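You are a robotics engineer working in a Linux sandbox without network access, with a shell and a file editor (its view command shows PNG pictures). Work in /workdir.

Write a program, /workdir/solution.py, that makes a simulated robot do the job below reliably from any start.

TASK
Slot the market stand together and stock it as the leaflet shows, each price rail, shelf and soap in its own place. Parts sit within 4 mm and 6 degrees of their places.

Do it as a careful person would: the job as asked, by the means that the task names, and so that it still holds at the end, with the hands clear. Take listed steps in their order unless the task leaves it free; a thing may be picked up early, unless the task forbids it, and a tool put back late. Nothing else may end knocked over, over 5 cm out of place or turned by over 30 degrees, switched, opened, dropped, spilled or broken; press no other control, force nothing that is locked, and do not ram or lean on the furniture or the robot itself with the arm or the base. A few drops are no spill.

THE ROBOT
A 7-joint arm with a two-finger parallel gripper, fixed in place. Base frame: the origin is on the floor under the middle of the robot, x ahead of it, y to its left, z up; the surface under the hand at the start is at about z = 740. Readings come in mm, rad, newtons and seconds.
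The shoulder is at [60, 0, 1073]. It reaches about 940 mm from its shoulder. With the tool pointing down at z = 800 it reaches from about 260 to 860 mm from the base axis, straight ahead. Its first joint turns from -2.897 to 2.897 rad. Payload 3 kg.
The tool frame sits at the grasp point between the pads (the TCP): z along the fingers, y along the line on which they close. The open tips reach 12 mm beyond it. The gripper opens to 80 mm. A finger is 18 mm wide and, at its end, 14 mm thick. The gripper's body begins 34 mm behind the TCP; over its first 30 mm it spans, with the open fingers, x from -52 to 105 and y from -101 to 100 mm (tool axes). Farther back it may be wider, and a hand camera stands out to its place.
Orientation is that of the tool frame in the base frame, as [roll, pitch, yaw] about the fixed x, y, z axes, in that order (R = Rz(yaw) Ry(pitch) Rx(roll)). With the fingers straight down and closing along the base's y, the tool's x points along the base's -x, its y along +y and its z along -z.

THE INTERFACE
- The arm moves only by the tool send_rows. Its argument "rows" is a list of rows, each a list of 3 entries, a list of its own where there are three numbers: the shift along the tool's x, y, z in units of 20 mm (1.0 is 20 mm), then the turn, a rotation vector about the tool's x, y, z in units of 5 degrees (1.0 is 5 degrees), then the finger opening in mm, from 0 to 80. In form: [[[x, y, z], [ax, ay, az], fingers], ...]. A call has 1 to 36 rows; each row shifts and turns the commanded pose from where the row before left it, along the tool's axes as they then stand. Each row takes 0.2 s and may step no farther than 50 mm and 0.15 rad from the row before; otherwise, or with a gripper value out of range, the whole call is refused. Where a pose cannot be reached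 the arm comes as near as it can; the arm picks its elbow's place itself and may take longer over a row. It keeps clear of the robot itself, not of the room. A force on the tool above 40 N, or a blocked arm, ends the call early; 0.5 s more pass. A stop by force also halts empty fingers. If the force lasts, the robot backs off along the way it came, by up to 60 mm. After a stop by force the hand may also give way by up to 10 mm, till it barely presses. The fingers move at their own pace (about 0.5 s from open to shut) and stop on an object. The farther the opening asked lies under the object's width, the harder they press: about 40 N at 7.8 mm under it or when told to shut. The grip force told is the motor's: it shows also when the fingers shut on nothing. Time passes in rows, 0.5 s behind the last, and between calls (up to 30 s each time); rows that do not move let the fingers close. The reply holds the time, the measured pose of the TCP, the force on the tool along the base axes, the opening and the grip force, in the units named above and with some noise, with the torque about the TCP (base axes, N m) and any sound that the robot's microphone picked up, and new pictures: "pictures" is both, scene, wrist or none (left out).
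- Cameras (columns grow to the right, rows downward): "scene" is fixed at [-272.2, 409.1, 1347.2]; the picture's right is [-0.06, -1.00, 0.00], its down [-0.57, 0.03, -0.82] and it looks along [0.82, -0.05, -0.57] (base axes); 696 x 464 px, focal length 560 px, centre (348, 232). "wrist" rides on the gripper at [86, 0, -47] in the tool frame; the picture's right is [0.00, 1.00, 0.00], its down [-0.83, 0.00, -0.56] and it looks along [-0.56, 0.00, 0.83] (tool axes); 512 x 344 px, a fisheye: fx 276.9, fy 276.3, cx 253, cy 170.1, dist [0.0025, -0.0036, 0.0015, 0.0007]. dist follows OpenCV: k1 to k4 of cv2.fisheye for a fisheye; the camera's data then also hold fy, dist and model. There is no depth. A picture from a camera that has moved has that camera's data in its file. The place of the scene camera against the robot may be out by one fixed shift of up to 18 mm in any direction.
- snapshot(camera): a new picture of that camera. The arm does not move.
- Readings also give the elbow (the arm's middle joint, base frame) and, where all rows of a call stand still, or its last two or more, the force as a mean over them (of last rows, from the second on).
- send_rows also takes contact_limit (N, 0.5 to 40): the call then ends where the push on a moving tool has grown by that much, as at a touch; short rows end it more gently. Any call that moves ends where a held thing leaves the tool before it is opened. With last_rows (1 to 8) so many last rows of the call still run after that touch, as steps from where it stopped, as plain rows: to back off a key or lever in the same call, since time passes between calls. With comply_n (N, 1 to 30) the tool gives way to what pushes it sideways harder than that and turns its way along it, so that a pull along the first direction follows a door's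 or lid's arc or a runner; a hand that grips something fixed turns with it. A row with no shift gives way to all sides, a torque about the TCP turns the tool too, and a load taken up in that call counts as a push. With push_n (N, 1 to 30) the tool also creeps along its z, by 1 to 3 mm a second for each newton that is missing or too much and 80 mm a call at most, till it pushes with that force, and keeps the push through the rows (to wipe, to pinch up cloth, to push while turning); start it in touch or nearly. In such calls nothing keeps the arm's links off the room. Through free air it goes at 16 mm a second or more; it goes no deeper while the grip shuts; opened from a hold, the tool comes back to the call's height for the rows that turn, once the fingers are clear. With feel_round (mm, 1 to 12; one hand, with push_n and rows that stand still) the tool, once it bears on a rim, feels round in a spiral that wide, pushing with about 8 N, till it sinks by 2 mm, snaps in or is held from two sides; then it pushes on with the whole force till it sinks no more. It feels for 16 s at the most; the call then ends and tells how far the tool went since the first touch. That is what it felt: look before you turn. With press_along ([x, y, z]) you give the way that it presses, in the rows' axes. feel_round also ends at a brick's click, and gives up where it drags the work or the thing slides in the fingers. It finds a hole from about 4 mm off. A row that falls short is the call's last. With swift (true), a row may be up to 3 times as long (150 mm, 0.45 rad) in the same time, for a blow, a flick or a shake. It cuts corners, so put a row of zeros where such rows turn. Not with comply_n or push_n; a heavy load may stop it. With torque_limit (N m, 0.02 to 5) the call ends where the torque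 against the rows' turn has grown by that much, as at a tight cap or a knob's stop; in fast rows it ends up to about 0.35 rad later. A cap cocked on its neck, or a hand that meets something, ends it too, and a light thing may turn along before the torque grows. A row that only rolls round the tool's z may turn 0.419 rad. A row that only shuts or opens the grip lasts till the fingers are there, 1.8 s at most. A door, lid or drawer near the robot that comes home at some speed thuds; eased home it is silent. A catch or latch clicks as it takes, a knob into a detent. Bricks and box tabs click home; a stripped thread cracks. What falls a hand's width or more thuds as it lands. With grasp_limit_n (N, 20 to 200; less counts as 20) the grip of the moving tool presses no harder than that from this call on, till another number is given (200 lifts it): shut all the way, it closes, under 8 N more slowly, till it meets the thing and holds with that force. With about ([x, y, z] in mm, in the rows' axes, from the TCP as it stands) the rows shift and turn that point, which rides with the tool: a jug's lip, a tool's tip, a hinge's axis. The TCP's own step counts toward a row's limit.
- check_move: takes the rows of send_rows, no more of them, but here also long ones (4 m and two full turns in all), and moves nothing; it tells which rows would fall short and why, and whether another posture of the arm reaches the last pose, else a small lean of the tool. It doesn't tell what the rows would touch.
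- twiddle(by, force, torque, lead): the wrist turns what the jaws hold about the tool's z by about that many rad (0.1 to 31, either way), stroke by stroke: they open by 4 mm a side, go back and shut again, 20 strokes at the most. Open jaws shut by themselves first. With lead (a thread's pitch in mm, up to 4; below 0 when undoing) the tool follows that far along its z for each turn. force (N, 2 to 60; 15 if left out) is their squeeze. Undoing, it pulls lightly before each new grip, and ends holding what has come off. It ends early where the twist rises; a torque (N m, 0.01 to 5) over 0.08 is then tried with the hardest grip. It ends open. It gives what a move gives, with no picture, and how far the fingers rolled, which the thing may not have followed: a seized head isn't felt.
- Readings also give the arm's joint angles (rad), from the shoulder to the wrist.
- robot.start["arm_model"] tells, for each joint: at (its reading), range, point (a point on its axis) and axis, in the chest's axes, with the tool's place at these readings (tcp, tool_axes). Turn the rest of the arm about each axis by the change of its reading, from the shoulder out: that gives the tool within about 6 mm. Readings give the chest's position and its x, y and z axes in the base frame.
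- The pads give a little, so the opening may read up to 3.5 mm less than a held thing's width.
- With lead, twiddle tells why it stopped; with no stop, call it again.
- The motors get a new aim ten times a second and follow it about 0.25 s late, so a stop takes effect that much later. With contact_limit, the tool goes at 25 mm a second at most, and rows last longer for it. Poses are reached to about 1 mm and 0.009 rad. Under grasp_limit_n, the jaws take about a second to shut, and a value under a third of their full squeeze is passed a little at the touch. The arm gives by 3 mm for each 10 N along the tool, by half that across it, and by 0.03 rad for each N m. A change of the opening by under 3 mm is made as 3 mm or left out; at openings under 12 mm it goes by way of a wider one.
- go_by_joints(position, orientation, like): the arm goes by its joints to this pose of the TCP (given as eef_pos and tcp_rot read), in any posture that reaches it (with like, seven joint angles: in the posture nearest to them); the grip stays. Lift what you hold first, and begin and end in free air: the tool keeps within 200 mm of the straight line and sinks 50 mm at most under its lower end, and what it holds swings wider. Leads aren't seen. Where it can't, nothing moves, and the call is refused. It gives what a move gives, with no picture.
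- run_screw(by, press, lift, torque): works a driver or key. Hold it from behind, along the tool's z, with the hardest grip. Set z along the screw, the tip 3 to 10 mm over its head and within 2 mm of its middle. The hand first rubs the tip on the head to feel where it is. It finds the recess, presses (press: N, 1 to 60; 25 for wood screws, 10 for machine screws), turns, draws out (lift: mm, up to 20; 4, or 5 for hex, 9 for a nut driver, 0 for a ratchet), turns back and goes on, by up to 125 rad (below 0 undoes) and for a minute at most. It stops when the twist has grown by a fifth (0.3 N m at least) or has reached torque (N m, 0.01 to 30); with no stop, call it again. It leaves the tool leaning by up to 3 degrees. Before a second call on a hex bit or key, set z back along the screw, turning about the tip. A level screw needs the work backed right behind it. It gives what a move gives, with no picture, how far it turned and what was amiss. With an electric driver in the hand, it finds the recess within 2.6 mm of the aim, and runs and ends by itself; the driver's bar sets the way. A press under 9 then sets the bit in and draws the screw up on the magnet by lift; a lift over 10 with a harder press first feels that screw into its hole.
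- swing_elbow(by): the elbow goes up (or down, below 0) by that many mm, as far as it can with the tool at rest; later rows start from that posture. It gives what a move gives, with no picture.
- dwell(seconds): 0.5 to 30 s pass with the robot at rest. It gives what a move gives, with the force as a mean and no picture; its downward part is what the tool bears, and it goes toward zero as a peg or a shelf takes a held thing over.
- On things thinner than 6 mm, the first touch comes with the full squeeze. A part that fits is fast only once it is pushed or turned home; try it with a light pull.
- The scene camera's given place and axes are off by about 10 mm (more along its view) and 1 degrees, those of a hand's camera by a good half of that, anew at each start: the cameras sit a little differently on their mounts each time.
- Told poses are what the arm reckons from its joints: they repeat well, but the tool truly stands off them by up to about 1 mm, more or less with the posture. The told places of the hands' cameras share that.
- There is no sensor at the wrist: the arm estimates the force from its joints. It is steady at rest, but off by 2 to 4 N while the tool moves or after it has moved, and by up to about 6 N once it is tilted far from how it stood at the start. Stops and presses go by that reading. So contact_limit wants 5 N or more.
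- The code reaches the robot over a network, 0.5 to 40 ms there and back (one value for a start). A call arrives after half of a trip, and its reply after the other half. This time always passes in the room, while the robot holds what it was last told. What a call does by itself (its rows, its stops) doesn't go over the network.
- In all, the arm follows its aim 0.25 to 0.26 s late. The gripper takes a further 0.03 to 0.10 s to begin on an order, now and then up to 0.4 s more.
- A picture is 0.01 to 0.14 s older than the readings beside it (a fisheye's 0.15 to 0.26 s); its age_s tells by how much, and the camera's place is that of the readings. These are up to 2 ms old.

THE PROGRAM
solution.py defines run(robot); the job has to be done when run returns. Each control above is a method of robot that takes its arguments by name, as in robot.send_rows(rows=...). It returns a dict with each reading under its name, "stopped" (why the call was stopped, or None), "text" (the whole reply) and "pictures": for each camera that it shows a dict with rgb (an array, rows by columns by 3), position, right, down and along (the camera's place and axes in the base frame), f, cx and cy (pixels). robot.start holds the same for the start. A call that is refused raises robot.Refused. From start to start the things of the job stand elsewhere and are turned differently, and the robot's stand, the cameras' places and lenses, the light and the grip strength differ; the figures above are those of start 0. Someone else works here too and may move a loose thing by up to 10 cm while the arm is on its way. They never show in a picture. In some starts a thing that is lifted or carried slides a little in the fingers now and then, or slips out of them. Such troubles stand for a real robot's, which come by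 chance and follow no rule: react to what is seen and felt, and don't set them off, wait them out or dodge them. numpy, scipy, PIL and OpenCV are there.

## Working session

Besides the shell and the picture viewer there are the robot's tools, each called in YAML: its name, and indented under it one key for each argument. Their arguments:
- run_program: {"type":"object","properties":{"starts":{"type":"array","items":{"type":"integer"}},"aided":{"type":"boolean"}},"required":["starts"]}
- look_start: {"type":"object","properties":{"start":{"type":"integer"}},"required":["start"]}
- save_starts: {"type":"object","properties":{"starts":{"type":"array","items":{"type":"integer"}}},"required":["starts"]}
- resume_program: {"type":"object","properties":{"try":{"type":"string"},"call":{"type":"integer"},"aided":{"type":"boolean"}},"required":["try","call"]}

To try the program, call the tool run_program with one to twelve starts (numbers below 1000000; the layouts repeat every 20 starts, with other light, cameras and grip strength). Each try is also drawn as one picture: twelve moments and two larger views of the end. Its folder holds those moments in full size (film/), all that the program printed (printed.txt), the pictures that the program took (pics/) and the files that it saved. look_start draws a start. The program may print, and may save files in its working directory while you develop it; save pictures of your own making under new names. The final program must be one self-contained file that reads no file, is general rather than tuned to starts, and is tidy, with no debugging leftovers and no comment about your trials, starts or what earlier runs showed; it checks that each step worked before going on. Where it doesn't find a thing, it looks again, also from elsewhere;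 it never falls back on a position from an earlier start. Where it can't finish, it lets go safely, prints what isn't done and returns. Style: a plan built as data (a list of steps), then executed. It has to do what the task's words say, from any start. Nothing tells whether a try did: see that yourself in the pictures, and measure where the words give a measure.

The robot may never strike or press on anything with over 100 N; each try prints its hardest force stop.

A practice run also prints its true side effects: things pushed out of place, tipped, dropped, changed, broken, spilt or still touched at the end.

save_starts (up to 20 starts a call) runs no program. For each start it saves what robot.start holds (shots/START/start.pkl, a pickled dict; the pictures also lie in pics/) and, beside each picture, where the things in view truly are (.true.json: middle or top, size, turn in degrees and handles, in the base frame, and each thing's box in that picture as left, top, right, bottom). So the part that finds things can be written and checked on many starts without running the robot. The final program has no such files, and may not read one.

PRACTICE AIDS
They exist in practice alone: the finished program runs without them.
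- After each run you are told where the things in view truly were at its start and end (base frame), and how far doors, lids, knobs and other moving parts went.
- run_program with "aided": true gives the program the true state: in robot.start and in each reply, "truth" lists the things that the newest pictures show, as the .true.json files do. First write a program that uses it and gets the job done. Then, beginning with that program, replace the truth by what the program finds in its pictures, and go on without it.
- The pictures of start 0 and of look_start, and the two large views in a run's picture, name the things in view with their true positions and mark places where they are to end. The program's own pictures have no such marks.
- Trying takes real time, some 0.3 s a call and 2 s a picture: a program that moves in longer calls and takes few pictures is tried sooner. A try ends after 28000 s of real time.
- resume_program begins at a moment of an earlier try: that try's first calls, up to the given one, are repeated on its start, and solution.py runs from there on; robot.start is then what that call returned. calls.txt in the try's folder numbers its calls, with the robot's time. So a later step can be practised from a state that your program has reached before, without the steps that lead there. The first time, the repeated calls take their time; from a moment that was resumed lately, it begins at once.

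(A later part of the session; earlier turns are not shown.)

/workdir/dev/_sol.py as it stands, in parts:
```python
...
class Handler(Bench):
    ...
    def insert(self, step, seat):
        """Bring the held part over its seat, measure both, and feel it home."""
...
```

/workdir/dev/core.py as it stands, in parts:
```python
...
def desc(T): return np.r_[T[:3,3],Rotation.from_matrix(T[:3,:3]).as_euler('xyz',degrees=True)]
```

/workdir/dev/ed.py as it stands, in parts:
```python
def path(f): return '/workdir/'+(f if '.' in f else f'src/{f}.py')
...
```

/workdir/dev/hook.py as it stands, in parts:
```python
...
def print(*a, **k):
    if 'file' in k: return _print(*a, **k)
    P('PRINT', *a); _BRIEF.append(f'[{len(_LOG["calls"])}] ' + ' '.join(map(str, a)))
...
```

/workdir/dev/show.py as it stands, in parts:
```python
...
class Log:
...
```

```bash
cd /workdir && cat src/f_bench.py
```

```text
# ---------------------------------------------------------------- the table and what stands on it

TABLE = 740.0
REST_HEIGHT = {"panel": RACK_FLOOR, "rail": RACK_FLOOR, "sign": RACK_FLOOR, "shelf": 14.0, "leaflet": 45.0}
LEAST_SCORE = {"base": 1.0, "shelf": 0.7, "rail": 0.55, "sign": 0.55}
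KIT = ["panel pair", "sign", *(f"{ware} rail" for ware in POCKETS), "candle shelf", "soap shelf", "tin shelf",
       *(f"{colour} soap" for colour in SOAPS), *["candle"] * 2, *["tin"] * 3]
RESTING = spread_of(4, 4, 0.3, 0.1, 0.1, 4)
LEANING = spread_of(4, 4, 3, 3, 3, 4)
ASTRAY = spread_of(14, 14, 0, 0, 0, 4)
GOODS_TOP = 46.0
SLOT_RACK = Shape([(-120, -15, 0), (120, 15, 12)], NO_EDGES)
BAR_RACK = Shape([[(-76, -40, 0), (-64, 40, 13)], [(-64, -10, 0), (64, 10, 4)], [(64, -40, 0), (76, 40, 13)]], NO_EDGES)
RACKS = {"pair": Shape([(-48, -100, 0), (48, 100, 20)], NO_EDGES), "rail": SLOT_RACK, "sign": SLOT_RACK,
         "shelf": BAR_RACK}


class Bench:
    """What is known of the table, and the looks and moves that rest on that."""

    def __init__(self, robot):
        self.robot, self.arm = robot, Arm(robot)
        self.mount, self.scene_mount, self.table = np.zeros(6), np.zeros(6), TABLE
        self.tint = self.outline = self.base = self.panel_rack = None
        self.things, self.missing = [], list(KIT)
        self.slots = []                               # emptied ones of the racks, each with its x along it
        self.aim, self.shunned = None, []             # the tool pose now aimed at, and those that brought trouble
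        self.close_views = {}                         # of the thing that has just been found again
        self.held = self.hold = self.grasp = None     # the thing in the hand, its pose in the tool frame, the grip

    def besides(self, *these):
        return [thing for thing in self.things if thing not in these and thing is not self.held]

    def on_table(self, spots, margin=-25.0):
        return (spots @ self.outline.equations[:, :2].T + self.outline.equations[:, 2]).max(-1) < -margin

    def floor_in(self, view):
        """True in the pixels that look past the table."""
        pixels = np.moveaxis(np.indices(view.rgb.shape[:2])[::-1], 0, -1)
        return ~self.on_table(view.on_level(pixels, self.table)[..., :2], 0)

    def room(self, shape, T, *but, floor=0.0):
        """The room between a shape at T and the table or anything on it."""
        return min(shape.lowest(T) - self.table - floor, clearance(shape, T, self.besides(*but)))

    def arm_room(self, tool, opening, *but, floor=0.0):
        return min(self.room(hand_shape(round(opening)), tool, *but, floor=floor),
                   *(clearance(shape, T, self.besides(*but)) for shape, T in arm_links(tool)))

    def hand_room(self, tool, floor=0.0):
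        """The room round the arm and what it holds, with the tool at that pose."""
        room = self.arm_room(tool, self.arm.reading["opening"], floor=floor)
        return min(room, self.room(self.held.shape, tool @ self.hold, floor=floor)) if self.held else room

    def clear_height(self, polar, need, floor):
        """The least height, from that of a polar pose up, at which the hand has the room that it needs."""
        for z in polar[2] + np.arange(0, 330, 10):
            if self.hand_room(from_polar(*within_reach(np.r_[polar[:2], z, polar[3:]])), floor) >= need:
                break
        return z

    def travel(self, goal):
        """Go to a tool pose round the robot, as low as keeps clear of everything, also of moved goods.

        A shelf first comes straight toward the robot, so that it needn't be lifted over the posts.
        """
        a, b = to_polar(self.arm.tool), to_polar(goal)
        start = np.r_[a[:2], b[2], a[3:]]
        way = polar_steps(start, b)
        if self.held and self.held.family == "shelf" and a[0] > b[0] + 30:
            corner = np.r_[b[0], start[1:]]
            way = np.vstack([polar_steps(start, corner)[:-1], polar_steps(corner, b)])
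        way[:, 2] = min(a[2], b[2]) if self.held else np.linspace(a[2], b[2], len(way))
        ramp, floor = 6 * np.arange(len(way)) - 1, GOODS_TOP * (gap(self.arm.tool, goal) > 90)
        needs = np.minimum(self.hand_room(self.arm.tool) + ramp, self.hand_room(goal) + ramp[::-1]).clip(max=18)
        z = np.r_[a[2], [self.clear_height(polar, need, floor) for polar, need in zip(way[1:-1], needs[1:])], b[2]]
        z = np.minimum(np.maximum.accumulate(z), np.maximum.accumulate(z[::-1])[::-1])
        way[:, 2] = maximum_filter1d(z, 3)
        corners = [a, *map(within_reach, [way[0], *way, way[-1]]), b]
        path = [from_polar(*within_reach(polar))
                for ends in zip(corners, corners[1:]) for polar in polar_steps(*ends, 33)[1:]]
        if not self.arm.follow([*path[:-1], goal, goal]):
            raise Trouble(f"the arm was {self.arm.reading['stopped']}")

    def straighten_arm(self):
        """Bring a wandered elbow back, at a place where this barely moves the hand."""
        if self.arm.twisted:
            goal = from_polar(490, to_polar(self.arm.tool)[1], TABLE + 390, 0, 0, 0)
            with suppress(Trouble):
                self.travel(goal)
            self.arm.untwist_at(goal)

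    def scene(self, shot=None):
        view = View(shot or self.robot.snapshot(camera="scene")["pictures"]["scene"], self.scene_mount, self.arm.tool)
        classify(view, table_tint([view]))
        return view

    def picture(self):
        self.arm.follow([], 2)
        shot = self.robot.snapshot(camera="wrist")["pictures"]["wrist"]
        view = View(shot, self.mount, self.arm.tool, self.arm.reading["opening"])
        if self.tint is not None:
            classify(view, self.tint)
        return view

    def open_view(self):
        if self.arm.opening < 80 and not self.held:
            self.arm.grip(80)
        return self.picture()

    def look_at(self, point, turn=0.0, dip=65.0, distance=280.0):
        """Take a picture of a point, from the robot's side or `turn` degrees round from it."""
        for flatter, farther, share in sorted(itertools.product((0, 10, -10, 20), (0, 50, 110), (1, 0.5, 0)),
                                              key=lambda c: abs(c[0]) * 4 + c[1] - 150 * c[2]):
            heading = bearing_of(point) + turn * share
            T = hand_pose((0, 0, 0), heading, CAMERA_DIP - dip + flatter)
            eye = apply(pose(*point, heading, dip - flatter), (-distance - farther, 0, 0))
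            T = shifted(T, eye - apply(T, CAMERA_AT))
            if reach_margin(T) > 0 and self.hand_room(T) > 20:
                self.travel(T)
                break
        return self.open_view()

    def look_down(self, radius, bearing):
        """A picture from high above the table."""
        self.travel(from_polar(*within_reach(np.array([radius, bearing, TABLE + 350, 0, 14, 0]))))
        return self.open_view()

    def rest(self, kind):
        family = kind.split()[-1]
        return pose(z=self.table + REST_HEIGHT.get(family, 0.0), roll=60.0 if family == "leaflet" else 0.0)

    def candidates(self, kind, views, margin=-25.0):
        corners = self.outline.points[self.outline.vertices]
        rest, low, high = self.rest(kind), corners.min(0) + margin, corners.max(0) - margin
        found = search(views, SHAPES[kind], rest, low, high, lambda spots: self.on_table(spots, margin))
        return [(score, T) for score, T in found if score > LEAST_SCORE.get(kind.split()[-1], 0.4)]

    def spot(self, kind, views):
        """The pose of a thing that is none of the known ones; else None."""
        shape, others, best = SHAPES[kind], self.besides(), (0.0, None)
        solid = [t for t in others if t.family != "rack" or kind.split()[-1] not in REST_HEIGHT]
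        for score, T in self.candidates(kind, views):
            racks = self.rack_of(kind, T) if T[2, 3] > self.table + 2 else []
            fit = fit_widely(views, shape, T, RESTING, ASTRAY * (shape.radius > 50), others + racks)
            if fit.share > 0.7 and fit.good and clearance(shape, fit.T, solid) > -2.5 and score + fit.share > best[0]:
                best = score + fit.share, fit.T
        return best[1]

    def survey(self):
        """Look the table over, calibrate the hand camera and find everything."""
        scene = self.scene(self.robot.start["pictures"]["scene"])
        spots = scene.on_level(np.argwhere(bluish(scene.smooth))[:, ::-1], TABLE) - SHOULDER
        spots = spots[np.linalg.norm(spots[:, :2], axis=1) < 850]
        bearing = np.mean(np.percentile(np.degrees(np.arctan2(spots[:, 1], spots[:, 0])), (1, 99))) if len(spots) else 0
        self.arm.line(raised(self.arm.tool, TABLE + 350 - self.arm.tool[2, 3]))
        views = []
        for turns in ((30, 0, -30), (-60, 60), (90, -90)):
            views += [self.look_down(540, bearing + turn) for turn in turns]
            self.learn_table(views)
            found = [(score * sum(fit.merit for fit in base_fits(views, T, 0) if fit.share > 0.7), T)
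                     for score, T in self.candidates("base", views)]
            merit, T = max(found, key=lambda entry: entry[0], default=(0, None))
            if merit > 80:
                break
        else:
            raise Trouble("the base is nowhere to be seen")
        views = self.calibrate_on(T, views)
        self.learn_table(views)
        self.find_kit(views)
        align(scene, self.things, self.base.middle)
        return views

    def learn_table(self, views):
        self.tint, spots = table_tint(views), []
        for view in views:
            classify(view, self.tint)
            bare = cv2.erode((view.classes["table"] > 204).astype(np.uint8), np.ones((5, 5)))
            spots.append(view.on_level(np.argwhere(bare)[::5, ::-1], self.table)[:, :2])
        spots = np.vstack(spots)
        spots = spots[np.linalg.norm(spots - SHOULDER[:2], axis=1) < 1150]
        if len(spots) < 100:
            raise Trouble("the table is nowhere to be seen")
        self.outline = ConvexHull(spots)

    def calibrate_on(self, T, views):
        """Calibrate the camera on the base, whose height is felt with the fingertips."""
        top = apply(T, (0, 0, 20))
        views = views + [self.look_at(top, *how, 300) for how in ((-75, 66), (0, 50), (85, 66), (0, 72))]
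        self.arm.grip(0)
        self.travel(hand_pose(top + 45 * UP, bearing_of(top)))
        if self.arm.feel(raised(self.arm.tool, -70), 1.5, 6.0):
            raise Trouble("the base isn't where it was seen")
        self.table = self.arm.tool[2, 3] - FINGER_TIP - 20
        self.arm.line(raised(self.arm.tool, 40))
        for stage in range(3):
            fits = base_fits(views, T, stage)
            clear = [(view, fit.T) for view, fit in zip(views, fits) if fit.share > 0.8 and fit.count > 100]
            if len(clear) < 2:
                raise Trouble("the base doesn't show clearly")
            T = calibrate(*zip(*clear), self.table, 0.2)[0]
        self.base = Thing("base", SHAPES["base"], T, np.eye(4))
        self.things.append(self.base)
        return views

    def find_kit(self, views):
        """Find the missing parts in the views, or else from elsewhere."""
        bearing = bearing_of(self.base.middle)
        for radius, turn in [(None, 0), *itertools.product((400, 720), (35, 5, -25))]:
            views = views if radius is None else [self.look_down(radius, bearing + turn)]
            for kind in list(self.missing) if views else []:
                T = self.spot(kind, views)
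                if T is not None:
                    self.missing.remove(kind)
                    self.add(kind, T)
            if not self.missing:
                break

    def rack_of(self, kind, T):
        family = kind.split()[-1]
        return [Thing("rack", RACKS[family], upright(T, self.table))] if family in RACKS else []

    def add(self, kind, T):
        """Note a thing and the rack that it rests in."""
        self.things += self.rack_of(kind, T)
        if kind == "panel pair":
            self.panel_rack = self.things[-1]
            self.things += [Thing("panel", SHAPES["panel"], T @ pose(x, 0, RACK_FLOOR))
                            for x in (-PANEL_PITCH / 2, PANEL_PITCH / 2)]
        else:
            self.things.append(Thing(kind, SHAPES[kind], toward_robot(T, 180)))

    def read_leaflet(self, views):
        """The wares from the lowest tier up, and the soaps from left to right."""
        shape, bearing = SHAPES["leaflet"], bearing_of(self.base.middle)
        leaflet = Thing("leaflet", shape, None)
        for turn in (0, 15, -15, 30, -30):
            readings = []
            for _, T in self.candidates("leaflet", views, margin=-80.0):
                fit = fit_edges(views, shape, T, spread_of(8, 4, 6, 1, 3, 3), about=T @ pose(*shape.middle[:2]))
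                readings.append((*read_plan(views, fit.T), fit.T))
            quality, wares, soaps, T = max(readings, key=lambda reading: reading[0], default=(0,) * 4)
            if quality > 0.4:
                leaflet.T = T
                self.things = [*self.besides(leaflet), leaflet]
            if quality > 0.6:
                return wares, soaps
            ahead = apply(pose(*SHOULDER[:2], self.table + 45, bearing + turn), (880, 0, 0))
            views = [self.look_at(T[:3, 3] if quality > 0.4 else ahead, turn, 48, 280 if quality > 0.4 else 400)]
        raise Trouble("the leaflet can't be read")


def base_fits(views, T, stage):
    """The base as each view alone shows it; each stage of the calibration allows less slack."""
    slack, reaches = ((1.0, (16, 12, 8, 4, 2, 2)), (0.4, (8, 4, 3, 2, 2)), (0.1, (4, 3, 2, 2)))[stage]
    return [fit_edges([view], SHAPES["base"], T, slack * spread_of(15, 15, 15, 2, 2, 3), (), reaches, slack=12.0)
            for view in views]


def read_plan(views, T):
    """The order of the tiers and of the soaps that best fits the leaflet's view from above."""
    @cache
    def shown(colour, x, tier):
        dot = apply(T, level(oblong(x, RISERS[tier] + TAB_AT, 12, 3) * PLAN_SCALE, 0))
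        hits, count = np.sum([np.sum(sample(view, colour, dot), -1) for view in views], 0)
        return hits / max(count, 1)

    def quality(wares, soaps):
        dots = {"tin": ["yellow"] * 3, "candle": ["lilac"] * 2, "soap": soaps}
        return min(np.mean([shown(colour, x, tier) for colour, x in zip(dots[ware], POCKETS[ware])])
                   for tier, ware in enumerate(wares))

    return max((quality(wares, soaps), wares, soaps)
               for wares in itertools.permutations(POCKETS) for soaps in itertools.permutations(SOAPS))
```

```bash
cd /workdir && cat src/d_search.py && cat dev/t60.py dev/t75.py dev/t74.py dev/dry.py dev/ed.py
```

```text
# ---------------------------------------------------------------- finding things by their colours

# Log of red / green, log of blue / green and log brightness, each against the table's; their spreads.
COLOURS = {
    "table": ((0.00, 0.00, -0.15), (0.05, 0.04, 0.35)),
    "walnut": ((0.50, -0.40, -0.60), (0.05, 0.06, 0.22)),
    "dark": ((0.55, -0.50, -1.60), (0.20, 0.20, 0.30)),
    "birch": ((0.40, -0.46, -0.20), (0.04, 0.05, 0.27)),
    "grey": ((0.25, -0.18, -0.60), (0.05, 0.05, 0.30)),
    "paper": ((0.22, -0.21, 0.30), (0.05, 0.05, 0.25)),
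    "yellow": ((0.38, -1.20, -0.08), (0.07, 0.25, 0.30)),
    "teal": ((-0.50, -0.15, -0.45), (0.13, 0.05, 0.30)),
    "purple": ((0.52, 0.41, -0.35), (0.07, 0.06, 0.25)),
    "rose": ((0.40, -0.15, 0.00), (0.05, 0.04, 0.28)),
    "lilac": ((0.41, 0.16, 0.05), (0.05, 0.05, 0.30)),
    "green": ((-0.30, -0.58, -0.55), (0.14, 0.14, 0.35)),
    "pink": ((0.65, 0.07, -0.05), (0.08, 0.05, 0.30)),
    "blue": ((-0.32, 0.27, -0.40), (0.10, 0.05, 0.35)),
}
WOODS = ("walnut", "dark", "birch")


def tints(rgb):
    logs = np.log(rgb + 6.0)
    return np.stack([logs[..., 0] - logs[..., 1], logs[..., 2] - logs[..., 1], logs.mean(-1)], -1)


def bluish(rgb):
    tint = tints(rgb)
    return (tint[..., 1] - tint[..., 0] > 0.09) & (tint[..., 0] < -0.03)


def table_tint(views):
    pixels = np.vstack([view.smooth.reshape(-1, 3) for view in views])
    return np.median(tints(pixels[bluish(pixels)]), 0) if bluish(pixels).any() else np.zeros(3)


def classify(view, table):
    """Give the view, for each colour, a picture of how surely each pixel has it, from 0 to 255."""
    tint = (tints(view.smooth) - table).astype(np.float32)
    like = {name: np.exp(-0.5 * (((tint - np.float32(mean)) / np.float32(spread)) ** 2).sum(-1))
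            for name, (mean, spread) in COLOURS.items()}
    total = sum(like.values()) + 0.004
    classes = {name: value / total for name, value in like.items()}
    glare = (view.smooth[..., 0] > 235) & (view.smooth[..., 1] > 205)
    classes["label"] = np.maximum(classes["yellow"], 0.7 * glare)
    classes["paper"] = np.maximum(classes["paper"], glare)
    classes["ink"] = classes["walnut"] + classes["dark"]
    classes["ware"] = sum(classes[name] for name in ("yellow", "lilac", *SOAPS))
    view.classes = {name: (255 * np.minimum(value, 1) + 0.5).astype(np.uint8) for name, value in classes.items()}
    view.free = ~view.hand_mask(2.0)


def sample(view, colour, points):
    """How surely the points have the colour in a view, and which of them it shows."""
    pixels = view.project(points)
    shown = view.inside(pixels, 0)
    column, row = np.moveaxis(np.round(pixels * shown[..., None]).astype(int), -1, 0)
    shown &= view.free[row, column]
    return view.classes[colour][row, column] * shown / 255, shown


def likeness(views, paint, poses):
    """For each pose, how well the views bear out a shape's paint; about 1 at best."""
    score = np.zeros(len(poses))
    for colour, points, weight in paint:
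        points = points[::1 + len(points) // 90]
        world = apply_each(poses, points)
        hits, shown = np.sum([np.sum(sample(view, colour, world), -1) for view in views], 0)
        score += weight * hits / (shown + 0.15 * len(points))
    return score


def turned_to(rest, spots):
    """Poses for rows of x, y and yaw, of a thing whose height and tilt are those of `rest`."""
    poses = np.tile(np.eye(4), (len(spots), 1, 1))
    poses[:, :3, :3] = Rotation.from_euler("z", spots[:, 2:], degrees=True).as_matrix()
    poses[:, :2, 3] = spots[:, :2]
    return poses @ rest


def score_map(views, shape, rest, low, high, cell=4.0):
    """The best rough score of a thing at rest at each spot of a box, and the x, y and yaw that give it."""
    pad = int(max(np.linalg.norm(points, axis=1).max() for _, points, _ in shape.paint) / cell) + 2
    xs, ys = (np.arange(a - pad * cell, b + (pad + 1) * cell, cell) for a, b in zip(low, high))
    grid = np.stack(np.meshgrid(xs, ys, indexing="ij"), -1)
    width, depth = len(xs) - 2 * pad, len(ys) - 2 * pad
    layers, probes = {}, []
    for colour, points, weight in shape.paint:
        points = apply(rest, points[::1 + len(points) // 70])
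        for x, y, z in points:
            key = colour, round(z / 5) * 5
            if key not in layers:
                flat = level(grid.reshape(-1, 2), z)
                hits, shown = np.sum([sample(view, colour, flat) for view in views], 0)
                layers[key] = (hits / (shown + 0.15)).astype(np.float32).reshape(grid.shape[:2])
            probes.append((layers[key], np.float32(weight / len(points)), complex(x, y) / cell))
    best, best_yaw = np.full((width, depth), -9.0), np.zeros((width, depth))
    for yaw in [0.0] if shape.round else np.arange(-180, 180, 450 / min(shape.radius, 120)):
        total, turn = np.zeros((width, depth), np.float32), np.exp(1j * np.radians(yaw))
        for layer, weight, point in probes:
            i, j = pad + round((turn * point).real), pad + round((turn * point).imag)
            total += weight * layer[i:i + width, j:j + depth]
        best_yaw[total > best] = yaw
        best = np.maximum(best, total)
    spots = np.dstack([grid[pad:-pad, pad:-pad], best_yaw])
    return best.ravel(), spots.reshape(-1, 3)


def search(views, shape, rest, low, high, allowed, keep=6):
    """The likeliest poses of a thing at rest, best first; `allowed` picks among rows of x, y."""
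    scores, spots = score_map(views, shape, rest, low, high)
    chosen = allowed(spots[:, :2]) & (scores > 0.1)
    spots, found = spots[chosen][np.argsort(-scores[chosen])], []
    random = np.random.default_rng(0)
    while len(spots) and len(found) < keep:
        best = spots[0]
        spots = spots[np.linalg.norm((spots - best)[:, :2], axis=1) > 25]
        for spread in (4, 3, 2, 1):
            steps = random.normal(size=(60, 3)) * [spread, spread, spread * 50 / shape.radius * (not shape.round)]
            near = best + np.vstack([np.zeros(3), steps * random.integers(0, 2, steps.shape)])
            scores = likeness(views, shape.paint, turned_to(rest, near))
            best = near[scores.argmax()]
        found.append((float(scores.max()), turned_to(rest, best[None])[0]))
    return sorted(found, key=lambda entry: -entry[0])


def silhouette(view, thing):
    mask = np.zeros(view.rgb.shape[:2], np.uint8)
    for low, high in thing.shape.boxes:
        pixels = view.project(apply(thing.T, box_skin(low - 2, high + 2, 40)))
        cv2.fillConvexPoly(mask, cv2.convexHull(pixels.astype(np.int32)), 1)
    return mask > 0


def unexplained(view, things, floor):
    """The view with its colours faded where known things or the mask `floor` account for them.

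    A tall thing may hide any colour.  The things and the table make the class "known".
    """
    masks = {thing: silhouette(view, thing) for thing in things}
    hiding = np.any([mask & (thing.shape.high[2] > 30) for thing, mask in masks.items()], 0)
    classes = {"known": np.where(np.any([*masks.values()], 0), np.uint8(255), view.classes["table"])}
    for colour, likely in view.classes.items():
        alike = [mask for thing, mask in masks.items()
                 if thing.kind == "leaflet" or any(paint[0] == colour for paint in thing.shape.paint)]
        accounted = np.any([floor & (colour in WOODS), *alike], 0)
        classes[colour] = np.maximum(likely * (1 - 0.65 * accounted), 60 * hiding).astype(np.uint8)
    view = copy.copy(view)
    view.classes = classes
    return view


def support(views, shape, poses):
    """For each pose, how well the views bear out a shape, each by the side of it that it shows."""
    if not (shape.under and shape.under.paint):
        outline = [(shape.colour, shape.edges[:, 0] - 1.2 * shape.edges[:, 2:4].sum(1), 1.0)]
        return likeness(views, outline if shape.colour in COLOURS else shape.paint, poses)
    scores, weights = np.zeros((2, len(poses)))
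    for view in views:
        slant = (unit(view.T[:3, 3] - poses[:, :3, 3]) * poses[:, :3, 2]).sum(1)
        weight = abs(slant) * sample(view, "table", apply_each(poses, shape.edges[::40, 0]))[1].mean(-1)
        for side, facing in ((shape, slant > 0), (shape.under, slant < 0)):
            scores[facing] += weight[facing] * likeness([view], side.paint, poses[facing])
        weights += weight
    return scores / (weights + 0.15)


def colour_cloud(views, colours, floor, random):
    """Points above the floor that have one of the colours in every view that shows them."""
    clouds, scores = [], []
    for view, colour in itertools.product(views, colours):
        pixels = np.argwhere(view.classes[colour] * view.free > 127)[:, ::-1]
        pixels = random.permutation(np.repeat(pixels, 8, 0))[:6000]
        clouds.append(view.on_level(pixels, floor + random.exponential(45, (len(pixels), 1))))
        hits, shown = np.sum([sample(other, colour, clouds[-1]) for other in views], 0)
        scores.append(hits / (shown + 0.5))
    return np.vstack(clouds)[np.concatenate(scores) > 0.42]


def spanning(starts, ends, rolls):
    """Frames in the middle of pairs of points, with x along the line between them."""
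    x, y, z = (ends - starts).T
    frames = twist(np.c_[(starts + ends) / 2, np.zeros_like(starts)])
    angles = np.c_[rolls, -np.arctan2(z, np.hypot(x, y)), np.arctan2(y, x)]
    frames[:, :3, :3] = Rotation.from_euler("xyz", angles).as_matrix()
    return frames


def search_freely(views, shape, floor, allowed, keep=6):
    """The likeliest poses of a thing that may lie anyhow, best first."""
    random, centre = np.random.default_rng(0), pose(*shape.middle)
    cloud = colour_cloud(views, [colour for colour, _, weight in shape.paint if weight > 0], floor, random)
    cloud = cloud[allowed(cloud[:, :2])]
    if not len(cloud):
        return []
    corners = lattice(shape.low, shape.high, 999)

    def score(frames):
        sunk = floor - apply_each(frames @ inv(centre), corners)[..., 2].min(1)
        return support(views, shape, frames @ inv(centre)) - 0.02 * (sunk - 3).clip(min=0)

    frames = twist(np.c_[random.choice(cloud, 6000), np.zeros((6000, 2)), random.uniform(-np.pi, np.pi, 6000)])
    frames = frames @ random.choice(QUARTER_TURNS, 6000)
    if shape.high[0] > 100:
        frames[::2] = spanning(*random.choice(cloud, (2, 3000)), random.uniform(-np.pi, np.pi, 3000))
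    scores = score(frames)
    for count, spread in ((400, 14), (200, 10), (120, 7), (80, 5), (60, 3), (60, 2)):
        frames, scores = (each[np.argsort(-scores)[:count]] for each in (frames, scores))
        for _ in range(20):
            steps = random.normal(size=(count, 6)) * (random.random((count, 6)) < 0.5) * spread
            tried = frames @ twist(steps / np.r_[1, 1, 1, np.linalg.norm(shape.high - shape.low) / 2 * np.ones(3)])
            new = score(tried)
            frames[new > scores], scores = tried[new > scores], np.maximum(new, scores)
    found = []
    for frame in frames[np.argsort(-scores)]:
        if all(gap(frame, other) > 15 or abs(frame[:3, :3].T @ other[:3, :3]).max(1).min() < 0.97 for other in found):
            found.append(frame)
    return [frame @ inv(centre) for frame in found[:keep]]


def flips(shape, T):
    """The pose T, and the other ways round in which the shape fills about the same room."""
    size, found = shape.high - shape.low, {}
    for turn in QUARTER_TURNS:
        if abs(abs(turn[:3, :3] @ size) - size).max() < 8:
            key = (*turn[:3, 2], *abs(turn[:3, 0]) * (not shape.round), *turn[:3, 1] * (size[0] < 10))
            found.setdefault(key, T @ turned_about(shape.middle, turn))
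    return list(found.values())


def right_end_up(views, shape, T):
    """The pose T or its turn end for end, whichever has the shape's marks where the views show some."""
    def marked(view, T):
        points = apply(T, shape.marks)
        if shape.colour == "label":
            signs = sample(view, "yellow", points[:, 0])[0] + (sample(view, "label", points[:, 0])[0] - 0.7) / 2
        else:
            colours = view.colours(view.project(points))
            signs = np.linalg.norm(colours[:, 0] - np.median(colours[:, 1:], 1), axis=-1)
        return signs[~view.hidden(points[:, 0], shape, T, -0.5)].sum()

    if shape.marks is None:
        return T
    return max((T, T @ turned_about(shape.middle, pose(roll=180))), key=lambda T: sum(marked(v, T) for v in views))


def squared(shape, T, z):
    """The pose near T in which the shape rests squarely at the height z."""
    middle = apply(T, shape.middle)
    if shape.round:
        T = T @ pose(yaw=np.degrees(np.arctan2(T[2, 1], T[2, 0])))
    turn = max(QUARTER_TURNS, key=lambda turn: (T @ turn)[2, 2])
    return pose(*middle[:2]) @ shape.laid(upright(T @ turn, 0) @ inv(turn), z)


"""offline lost-thing search with the state at the time: t60.py [run:fit ...]"""
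from state import *
import time
ims=[]
def at_fit(G,n):
    b=rebuild(G); f=G.L['fits'][n]
    b.things=[Thing(k,SHAPES[k] if k in SHAPES else rack_shape(bx),T) for k,T,bx in f['others']]; b.base=b.things[0]
    th=Thing(f['name'],SHAPES[f['name']],f['T']); b.things.append(th)
    return b,th,[G.view(i) for i in f['views']],f
def test(run,n):
    G=Log(run); b,th,views,f=at_fit(G,n); t0=time.time()
    near=views[1].on_level(np.array([256.,172]),b.table+20)[:2]
    fit=b.fit_freely(th,views,near,200 if len(views)==3 else 600); t1=time.time()
    print(run,n,th.kind,f['views'],'old',desc(f['T']).round(),end=' ')
    if fit:
        sup=support([unexplained(v,b.besides(th),b.floor_in(v)) for v in views],th.shape,fit.T[None])[0]
        print('new',desc(fit.T).round(),f'{fit.share:.2f}',fit.count,f'sup {sup:.2f}',end=' ')
        v=max(views,key=lambda v:len(visible_edges(v,th.shape.shown_in(v,fit.T),fit.T,b.besides(th))[0]))
        ims.append(overlay(v,[(th.shape.shown_in(v,fit.T),fit.T,b.besides(th))],sc=1))
    print(f' {t1-t0:.1f}s',flush=True)
SHELF='021_start59:58 021_start59:64 021_start59:72 021_start64:59 021_start64:79 021_start64:96 021_start64:105 017_start49:47 017_start53:55 017_start57:56 015_start47:58 014_start44:54 014_start46:47 015_start51:56'
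if __name__=='__main__':
    for a in sys.argv[1:] or SHELF.split(): test(a.split(':')[0],int(a.split(':')[1]))
    mont(ims,'/workdir/v/show.png',min(4,len(ims)),1)
from t60 import *
G=Log('026_start111'); b=rebuild(G); th=next(t for t in b.things if t.kind=='candle shelf'); shape=th.shape; others=b.besides(th)
views=[G.view(i) for i in range(66,72)]
faded=[unexplained(v,others,b.floor_in(v)) for v in views]
sigma=spread_of(5,5,5,2.5,2.5,2.5)
a,c,d=np.array([397,509,955.]),np.array([363,544,960.]),np.array([362,631,758.])
x=unit(c-d); y=unit((a-c)-x*((a-c)@x)); z=np.cross(x,y)
if z[2]<0: y,z=-y,-z
T=np.eye(4); T[:3,:3]=np.c_[x,y,z]; T[:3,3]=(a+c)/2-115*x-4*z
rng=np.random.default_rng(0)
fits=[fit_edges(views,shape,T@twist(rng.normal(size=6)*sigma*.7),sigma,others) for _ in range(40)]; f=best_of(fits); f=fit_widely(views,shape,f.T,sigma,sigma,others); T=f.T
print('true',desc(T).round(1),apply(T,shape.middle).round(),f.share,f.count,'sup',support(faded[:3],shape,T[None]),support(faded[3:],shape,T[None]),[support([v],shape,T[None]).round(2) for v in faded])
print('clear',[(t.kind,round(clearance(shape,T,[t]),1)) for t in others if clearance(shape,T,[t])<10])
pickle.dump(T,open('/tmp/T111.pkl','wb'))
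ims=[overlay(v,[(shape.shown_in(v,T),T,others)],sc=1) for v in views]
mont(ims,'/workdir/v/show.png',3,1)
from dry import dry
b.missing=[]; b.slots=[]; th.T=T; th.level=False; t0=time.time(); print(dry(b)[:4],time.time()-t0)
from t60 import *
from dry import dry
G=Log('025_start96'); b=rebuild(G); b.missing=[]; b.slots=[]
print([ (s.kind,s.place) for s in b.to_do()], [(t.kind,desc(t.T).round()) for t in b.loose()])
for t in b.loose(): t.level=False
t0=time.time(); print(dry(b),time.time()-t0)
"""Dry run of the planner on the surveyed state of logged runs: python dry.py RUN..."""
from state import *
import time
def dry(b,verbose=False):
    log=[]
    def take(thing,move):
        thing.T=move.start
        if thing.level and b.in_slot(thing.shape,thing.T): b.slots.append(upright(thing.T,b.table+RACK_FLOOR)@pose(yaw=90*(thing.kind=='panel')))
        b._t=thing; b._m=move
    def tag(m): 
        lean=np.degrees(np.arccos(-(m.start@m.grip.T)[2,2])); return f"{b._t.kind}({m.cost:.0f},L{lean:.0f},r{np.linalg.norm(m.start[:2,3]-SHOULDER[:2]):.0f})"
    def set_down(spot):
        b._t.T=b._m.rest; b._t.level=spot[2,2]>.99 or not b.in_slot(b._t.shape,spot); log.append('ASIDE '+tag(b._m)+str(desc(spot).round()))
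    def insert(step,seat):
        log.append(b._t.kind[:1]+b._t.family[:2]+str(int(b._m.grip.T[2,3]))+("" if b._m.cost<28 and b._m.grip.least>0 else tag(b._m)))
    b.take=take; b.set_down=set_down; b.insert=insert; b.check=lambda *a:None; b.look_at=lambda *a:None
    b.find_again=lambda t:log.append("FIND")
    b.measure=lambda *a:True; b.measure_stand=lambda *a:True; b.find_kit=lambda *a:None
    b.drag=lambda t,tip,o,d:log.append(f'DRAG {t.kind} {d}')
    for i in range(40):
        if not b.to_do(): break
        try: b.attempt(b.to_do()[0])
        except Trouble as e: log.append(f'FAIL {e}'); break
    return log
if __name__=='__main__':
  for run in sys.argv[1:]:
    G=Log(run); b=rebuild(G,'survey'); b.missing=[]; t0=time.time()
    log=dry(b); print(run,f'{time.time()-t0:.0f}s left',len(b.to_do()),' | '.join(log),flush=True)
def path(f): return '/workdir/'+(f if '.' in f else f'src/{f}.py')
def sub(f,a,b,n=1):
    f=path(f); s=open(f).read(); assert s.count(a)>=1,(f,a); open(f,'w').write(s.replace(a,b,n))
def cut(f,a,b,new):
    """replace from the start of a up to (not including) b; b None = end of file"""
    f=path(f); s=open(f).read(); i=s.index(a); j=len(s) if b is None else s.index(b,i+1); open(f,'w').write(s[:i]+new+s[j:])
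```

```bash
cd /workdir && cat src/e_arm.py; cat dev/state.py; cat dev/drops.py dev/inject.py
```

```text
# ---------------------------------------------------------------- the arm

SHOULDER = np.array([60.0, 0.0, 1073.0])
DOWN = pose(pitch=180)
CAMERA_AT, CAMERA_DIP = np.array([86.0, 0.0, -47.0]), 55.8
FINGER_TIP, UPPER_ARM, FOREARM = 12.0, 327.0, 393.0
FOREARM_SHAPE = Shape([(-52, -52, -52), (52, 52, 330)], NO_EDGES)
LINE_OF_SIGHT = Shape([[(30, -8, -28), (52, 8, -12)], [(52, -8, -42), (75, 8, -26)]], NO_EDGES)
WRIST_SHAPE = Shape([[(-5, -60, -35), (165, 165, 35)], [(15, -40, -55), (145, 145, 55)]], NO_EDGES)


def hand_pose(point, heading, lean=0.0):
    """The tool at a point, its camera facing along `heading`, its body leaning to the camera's side."""
    return pose(*point, yaw=heading, pitch=-lean) @ DOWN


def lean_of(tool):
    return float(np.degrees(np.arccos(max(-1.0, min(1.0, -tool[2, 2])))))


def bearing_of(point):
    return float(np.degrees(np.arctan2(point[1] - SHOULDER[1], point[0] - SHOULDER[0])))


def toward_robot(T, step=90):
    """A thing's pose, turned by steps until its y axis points most nearly away from the robot."""
    return T @ pose(yaw=step * np.round(wrap(bearing_of(T[:3, 3]) - 90 - yaw_of(T)) / step))


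def wrist_of(T):
    """For a tool pose, the middle of the wrist and the wrist's turn."""
    x, y, _ = (SHOULDER - T[:3, 3]) @ T[:3, :3]
    turn = np.arctan2(y, x)
    return apply(T, (88 * np.cos(turn), 88 * np.sin(turn), -207)), np.degrees(turn)


def forearm_slope(wrist):
    """How steeply the forearm rises from the wrist to the elbow, in degrees."""
    stretch = np.linalg.norm(wrist - SHOULDER)
    bend = np.arccos(np.clip((stretch ** 2 + FOREARM ** 2 - UPPER_ARM ** 2) / (2 * stretch * FOREARM), -1, 1))
    return np.degrees(bend + np.arcsin((SHOULDER[2] - wrist[2]) / stretch))


def arm_links(T):
    """For a tool pose, the shapes and poses of the forearm and of the wrist, which bulges to the left."""
    wrist, turn = wrist_of(T)
    return [(FOREARM_SHAPE, pose(*wrist, bearing_of(wrist), forearm_slope(wrist) - 90)),
            (WRIST_SHAPE, T @ pose(0, 0, -207, turn))]


def reach_margin(T):
    """How far a tool pose lies within the arm's reach and its wrist's turn and bend, in mm or degrees."""
    wrist, turn = wrist_of(T)
    stretch = np.linalg.norm(wrist - SHOULDER)
    outward = np.degrees(np.arctan2(T[:2, 2] @ unit((wrist - SHOULDER)[:2]), -T[2, 2]))
    bend = 78 - forearm_slope(wrist) - outward
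    return float(min(715 - stretch, stretch - 235, 152 - abs(wrap(turn - 45)), 2 * (bend + 24)))


def to_polar(T):
    """Radius, bearing and height, the heading against the bearing, pitch and roll."""
    roll, pitch, yaw = Rotation.from_matrix((T @ DOWN)[:3, :3]).as_euler("xyz", degrees=True)
    bearing = bearing_of(T[:3, 3])
    radius = np.linalg.norm((T[:3, 3] - SHOULDER)[:2])
    return np.array([radius, bearing, T[2, 3], wrap(yaw - bearing - 45) + 45, pitch, roll])


def from_polar(radius, bearing, z, spin, pitch, roll):
    return pose(*SHOULDER[:2], 0, bearing) @ pose(radius, 0, z, spin, pitch, roll) @ DOWN


def within_reach(polar):
    """The same polar pose, drawn in or pushed out for as far as that helps the arm to reach it."""
    def margin(polar):
        return min(3.0, reach_margin(from_polar(*polar)))

    for step in np.outer((-8, 8), np.eye(6)[0]) if margin(polar) < 3 else ():
        while margin(polar + step) > margin(polar) + 0.8:
            polar = polar + step
    return polar


def polar_steps(a, b, step=30.0):
    """Polar poses from one to another, with both ends."""
    change = abs(b - a)
    length = np.linalg.norm([change[0], np.radians(change[1]) * max(a[0], b[0]), change[2]])
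    turn = np.linalg.norm([abs(b[1] + b[3] - a[1] - a[3]), change[4], change[5]])
    return np.linspace(a, b, int(max(length / step, turn / (step / 5))) + 2)


def nearest_reached(T):
    return from_polar(*within_reach(to_polar(T)))


class Trouble(Exception):
    """Something didn't go as planned."""


class Arm:
    def __init__(self, robot):
        self.robot, self.reading, self.opening = robot, robot.start, 80.0
        self.least_opening = -np.inf      # below this the fingers have lost what they held

    @property
    def tool(self):
        return pose(*self.reading["eef_pos"], *np.degrees(self.reading["tcp_rot"])[::-1])

    @property
    def empty(self):
        return self.reading["opening"] < self.least_opening

    def follow(self, poses, pause=0, **limits):
        """Pass through the poses; False if something stopped the arm."""
        poses = [self.tool, *(T for ends in zip([self.tool, *poses], poses) for T in strides(*ends, 45, 8))]
        steps = [untwist(inv(a) @ b) for a, b in zip(poses, poses[1:])] + [np.zeros(6)] * pause
        rows = [[(s[:3] / 20).tolist(), (np.degrees(s[3:]) / 5).tolist(), float(self.opening)] for s in steps]
        for first in range(0, len(rows), 36):
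            try:
                self.reading = self.robot.send_rows(rows=rows[first:first + 36], pictures="none", **limits)
            except self.robot.Refused as refusal:
                raise Trouble(f"a move was refused: {refusal}") from refusal
            if self.empty:
                raise Trouble("it has slipped out of the fingers")
            if self.reading["stopped"]:
                return False
        if rows and "push_n" not in limits and gap(self.tool, poses[-1]) > 12:
            raise Trouble("the arm fell short")
        return True

    @property
    def twisted(self):
        """Whether the elbow or the wrist has wandered to one side."""
        return max(abs(self.reading["joint angles"][2]), abs(self.reading["joint angles"][4]) / 1.5) > 0.7

    def untwist_at(self, goal):
        """Go to a pose in free air with the elbow up and the wrist straight."""
        like = [float(np.radians(bearing_of(goal[:3, 3]))), 0.0, 0.0, 2.1, 0.0, 1.0, 0.0]
        place, angles = goal[:3, 3].tolist(), Rotation.from_matrix(goal[:3, :3]).as_euler("xyz").tolist()
        with suppress(self.robot.Refused):
            self.reading = self.robot.go_by_joints(position=place, orientation=angles, like=like)

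    def line(self, goal, step=25.0, pause=1, **limits):
        return self.follow(strides(self.tool, goal, step, 6), pause, **limits)

    def settle(self, goal):
        """Go to a pose nearby and take up what the joints leave over; False if something is in the way."""
        for _ in range(4):
            if gap(self.tool, goal) < 0.25 and turn_between(self.tool, goal) < 0.1:
                break
            if not self.line(goal, 5.0, contact_limit=12.0):
                return False
        return True

    def feel(self, goal, step=2.0, force=8.0):
        """Go slowly until something is touched; True if nothing was."""
        return self.line(goal, step, 0, contact_limit=force)

    def feel_round(self):
        """Press down gently and circle until what is held sinks in."""
        self.follow([], 3, push_n=12, feel_round=4, press_along=(-UP @ self.tool[:3, :3]).tolist())

    def rise(self, height, step=12.0):
        return self.line(nearest_reached(raised(self.tool, height)), step)

    def back_off(self, distance):
        return self.line(nearest_reached(backed(self.tool, distance)), 12.0)

    def grip(self, opening, force=200.0):
        """Move the fingers; gives the opening that they reach."""
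        self.opening, self.least_opening = opening, -np.inf
        self.follow([], 1, grasp_limit_n=force)
        self.follow([], 3)
        return self.reading["opening"]


"""Rebuild a Builder from a run's final log."""
import sys; sys.path.insert(0,'/workdir/dev')
from show import *
def rack_shape(bx): w=bx[:,1,0].max(); return RACKS['pair' if w<50 else 'shelf' if w<80 else 'rail']
class R: start={'eef_pos':[400,300,1000],'tcp_rot':[np.pi,0,np.pi],'opening':80}
def rebuild(G,key='things'):
    b=Builder(R); L=G.L; b.table=L['table']; b.tint=L['tint']; b.mount=G.mount; b.outline=ConvexHull(L['outline'])
    prev=None
    for k,T,seat,bx in L[key]:
        sh=SHAPES[k] if k!='rack' else rack_shape(bx)
        b.things.append(Thing(k,sh,T,seat))
    b.panel_rack=next((t for t in b.things if t.kind=='rack' and t.shape.high[2]==20),None); b.base=b.things[0]; b.plan=make_plan(('tin','soap','candle'),SOAPS)
    for s in b.plan:
        for t in b.things:
            if t.kind==s.kind and t.seat is not None and gap(t.seat,s.seat)<1: s.thing=t
    return b
def plot(b,extra=(),name='/workdir/v/show.png'):
    im=np.full((900,900,3),255,np.uint8); c=b.base.T[:2,3]
    def px(p): return np.c_[450-(p[:,1]-c[1])*.75,450-(p[:,0]-c[0])*.75].astype(np.int32)
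    cv2.polylines(im,[px(b.outline.points[b.outline.vertices])],True,(200,100,0),1)
    cv2.circle(im,tuple(px(SHOULDER[None])[0]),int(804*.75),(0,200,0),1)
    for t,col in [(t,(0,0,0)) for t in b.things]+[(t,(0,0,255)) for t in extra]:
        for u in px(apply(t.T,t.shape.skin)): cv2.circle(im,tuple(u),0,col,-1)
        if t.kind not in('rack','hand'): cv2.putText(im,t.kind,tuple(px(t.middle[None])[0]),0,0.4,(255,0,0),1)
    cv2.imwrite(name,im)
DROPS = {5: [('tin shelf', .5), ('tin', .5)], 6: [('soap shelf', .6), ('tin', .7)], 7: [('soap shelf', .45), ('tin', .6)],
         8: [('candle shelf', .5), ('candle', .6)], 9: [('soap shelf', .75), ('pink soap', .7)], 10: [('tin shelf', .7), ('tin', .8)],
         11: [('candle shelf', .7), ('blue soap', .6)], 12: [('soap shelf', .55), ('candle', .8)], 13: [('tin shelf', .6), ('green soap', .8)], 14: [('soap shelf', .5), ('tin', .4)]}

# ======== dev only: drops on purpose, to practise recovery.  DROPS[layout] = [(kind, share of the carry)]
_LAYOUTS = np.array([[605.0, 392.0], [557.0, 427.0], [469.0, 479.0], [499.0, 488.0], [463.0, 392.0], [533.0, 413.0], [559.0, 326.0], [602.0, 519.0], [494.0, 492.0], [496.0, 421.0], [765.0, -9.0], [497.0, 524.0], [539.0, 379.0], [552.0, 489.0], [511.0, 445.0], [619.0, 481.0], [696.0, 331.0], [435.0, 544.0], [783.0, -132.0], [540.0, 526.0]])
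_getattr = _Proxy.__getattr__
def _inject(s, n):
    call = _getattr(s, n)
    if n != 'send_rows': return call
    if not _B[0] or not _B[0].base: return call
    if 'todo' not in s.__dict__:
        s.todo = list(DROPS.get(int(np.linalg.norm(_LAYOUTS - _B[0].base.T[:2, 3], axis=1).argmin()), []))
    def rows_call(**k):
        b = _B[0]; rows = k['rows']
        hit = [d for d in s.todo if b.held and d[0] == b.held.kind]
        if hit and len(rows) > 7 and 'contact_limit' not in k:
            s.todo.remove(hit[0]); i = int(hit[0][1] * (len(rows) - 2))
            P('INJECT', hit[0], i, len(rows))
            call(rows=[r if j < i else [r[0], r[1], min(80, b.grasp.width + 8)] for j, r in enumerate(rows[:i + 2])], pictures='none')
            return call(rows=[[[0, 0, 0], [0, 0, 0], 0]] * 4, pictures='none')
        return call(**k)
    return rows_call
_Proxy.__getattr__ = _inject
```

```bash
cd /workdir/dev && cat build.py && time python t60.py 021_start59:58 021_start59:64 021_start59:72 021_start64:59 021_start64:79 021_start64:96 021_start64:105 017_start49:47 017_start53:55 017_start57:56 015_start47:58 014_start44:54 014_start46:47 015_start51:56 026_start114:56 026_start114:59 2>&1 | tee /tmp/base60.txt; python - <<'E'
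import sys; sys.path.insert(0,'.')
from show import *
G=Log('026_start111')
for i,f in enumerate(G.L['fits']):
    if f['name']=='candle shelf' and len(f['views'])>=3: print(i,f['views'],desc(f['T']).round())
E
```

```text
import glob,sys
src=''.join(open(f).read() for f in sorted(glob.glob('/workdir/src/*.py')))
if 'final' not in sys.argv:
    src+='\nTRACE='+repr('survey find_kit read_leaflet place_base attempt take insert sits lower set_aside set_down drag draw_shelf_nearer shift clear_way put_back lay_down straighten_arm find_stand find_again recover inspect press_home right_up'.split())+'\n'+open('/workdir/dev/hook.py').read()
    for a in sys.argv[1:]: src+='\n'+open(a).read()
open('/workdir/solution.py','w').write(src.rstrip()+'\n')
compile(src,'solution.py','exec'); print(len(src.splitlines()),'lines')
021_start59 58 soap shelf [61, 62, 63] old [509. 198. 803. 178. -23. 124.] new [561. 611. 823.  -0.  45.   3.] 0.94 568 sup 0.40  10.1s
021_start59 64 soap shelf [67, 68, 69, 70, 71, 72] old [263. 712. 737.   3.  -1. 138.] new [561. 611. 822.  -0.  45.   3.] 0.87 538 sup 0.40  18.3s
021_start59 72 soap shelf [78, 79, 80] old [488. 479. 789.  -1.  -1. 139.] new [541. 622. 820.   1.  43.   4.] 0.00 0 sup 0.26  7.1s
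021_start64 59 soap shelf [64, 65, 66] old [258. 564. 764. 178.  -0. 130.] new [258. 564. 764. 180.  -0. -50.] 1.00 308 sup 0.67  9.6s
021_start64 79 soap shelf [88, 89, 90] old [562.  93. 754.   1.   0. -51.] new [562.  93. 754.   0.   0. -51.] 0.89 843 sup 0.74  10.5s
021_start64 96 candle shelf [104, 105, 106] old [292. 177. 814. -82. -21. 131.] new [ 520.   66.  763. -177.    7.  -46.] 0.00 0 sup 0.40  7.9s
021_start64 105 candle shelf [113, 114, 115] old [ 517.   23.  757. -171.    2.  -57.] new [ 517.   23.  757. -169.    2.  -57.] 1.00 308 sup 0.72  10.2s
017_start49 47 tin shelf [51, 52, 53] old [296. 580. 757.   1.   2. 134.] new [296. 580. 757.   1.   2. 134.] 0.99 1053 sup 0.78  11.2s
017_start53 55 soap shelf [58, 59, 60] old [386. 718. 754.   1.  -0. 136.] new [386. 718. 754.   1.  -0. 136.] 1.00 932 sup 0.79  11.3s
017_start57 56 soap shelf [59, 60, 61] old [261. 761. 754.   1.  -0. 136.] new [261. 761. 754.   1.  -0. 136.] 0.97 892 sup 0.86  12.1s
015_start47 58 soap shelf [61, 62, 63] old [412. 650. 760.   6.   9.  90.] new [412. 650. 760.  -6.  -8. -90.] 0.94 805 sup 0.69  11.4s
014_start44 54 tin shelf [59, 60, 61] old [259. 562. 759. -14.   0. -44.] new [259. 562. 759.  14.  -0. 136.] 0.91 985 sup 0.90  12.9s
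014_start46 47 tin shelf [51, 52, 53] old [360. 526. 754.  -1.   0. -39.] new [360. 526. 754.   1.  -0. 141.] 1.00 1078 sup 0.89  11.5s
015_start51 56 soap shelf [60, 61, 62] old [363. 763. 755.  -2.  -0. -45.] new [363. 763. 755.   2.   0. 135.] 1.00 934 sup 0.82  12.2s
026_start114 56 soap shelf [59, 60, 61] old [358. 534. 783.  -5. -12. -30.] new [307. 557. 779.  -6. -18. -33.] 0.00 0 sup 0.78  12.7s
026_start114 59 soap shelf [62, 63, 64] old [258. 592. 757.  -6. -17. -32.] new [306. 560. 774. -10. -16. -32.] 0.00 0 sup 0.76  15.2s
70 [177, 178, 179, 180, 181, 182] [377. 568. 854.  44.  66.  93.]
71 [192, 193, 194, 195, 196, 197] [376. 598. 842.  -1.  62.  75.]
72 [192, 193, 194, 195, 196, 197] [ 376.  598.  842.    1.  -62. -105.]
73 [207, 208, 209, 210, 211, 212] [ 376.  599.  842.    1.  -62. -105.]
74 [207, 208, 209, 210, 211, 212] [ 376.  599.  842.    1.  -62. -105.]
real	3m13.023s
user	3m21.069s
sys	0m1.528s
```

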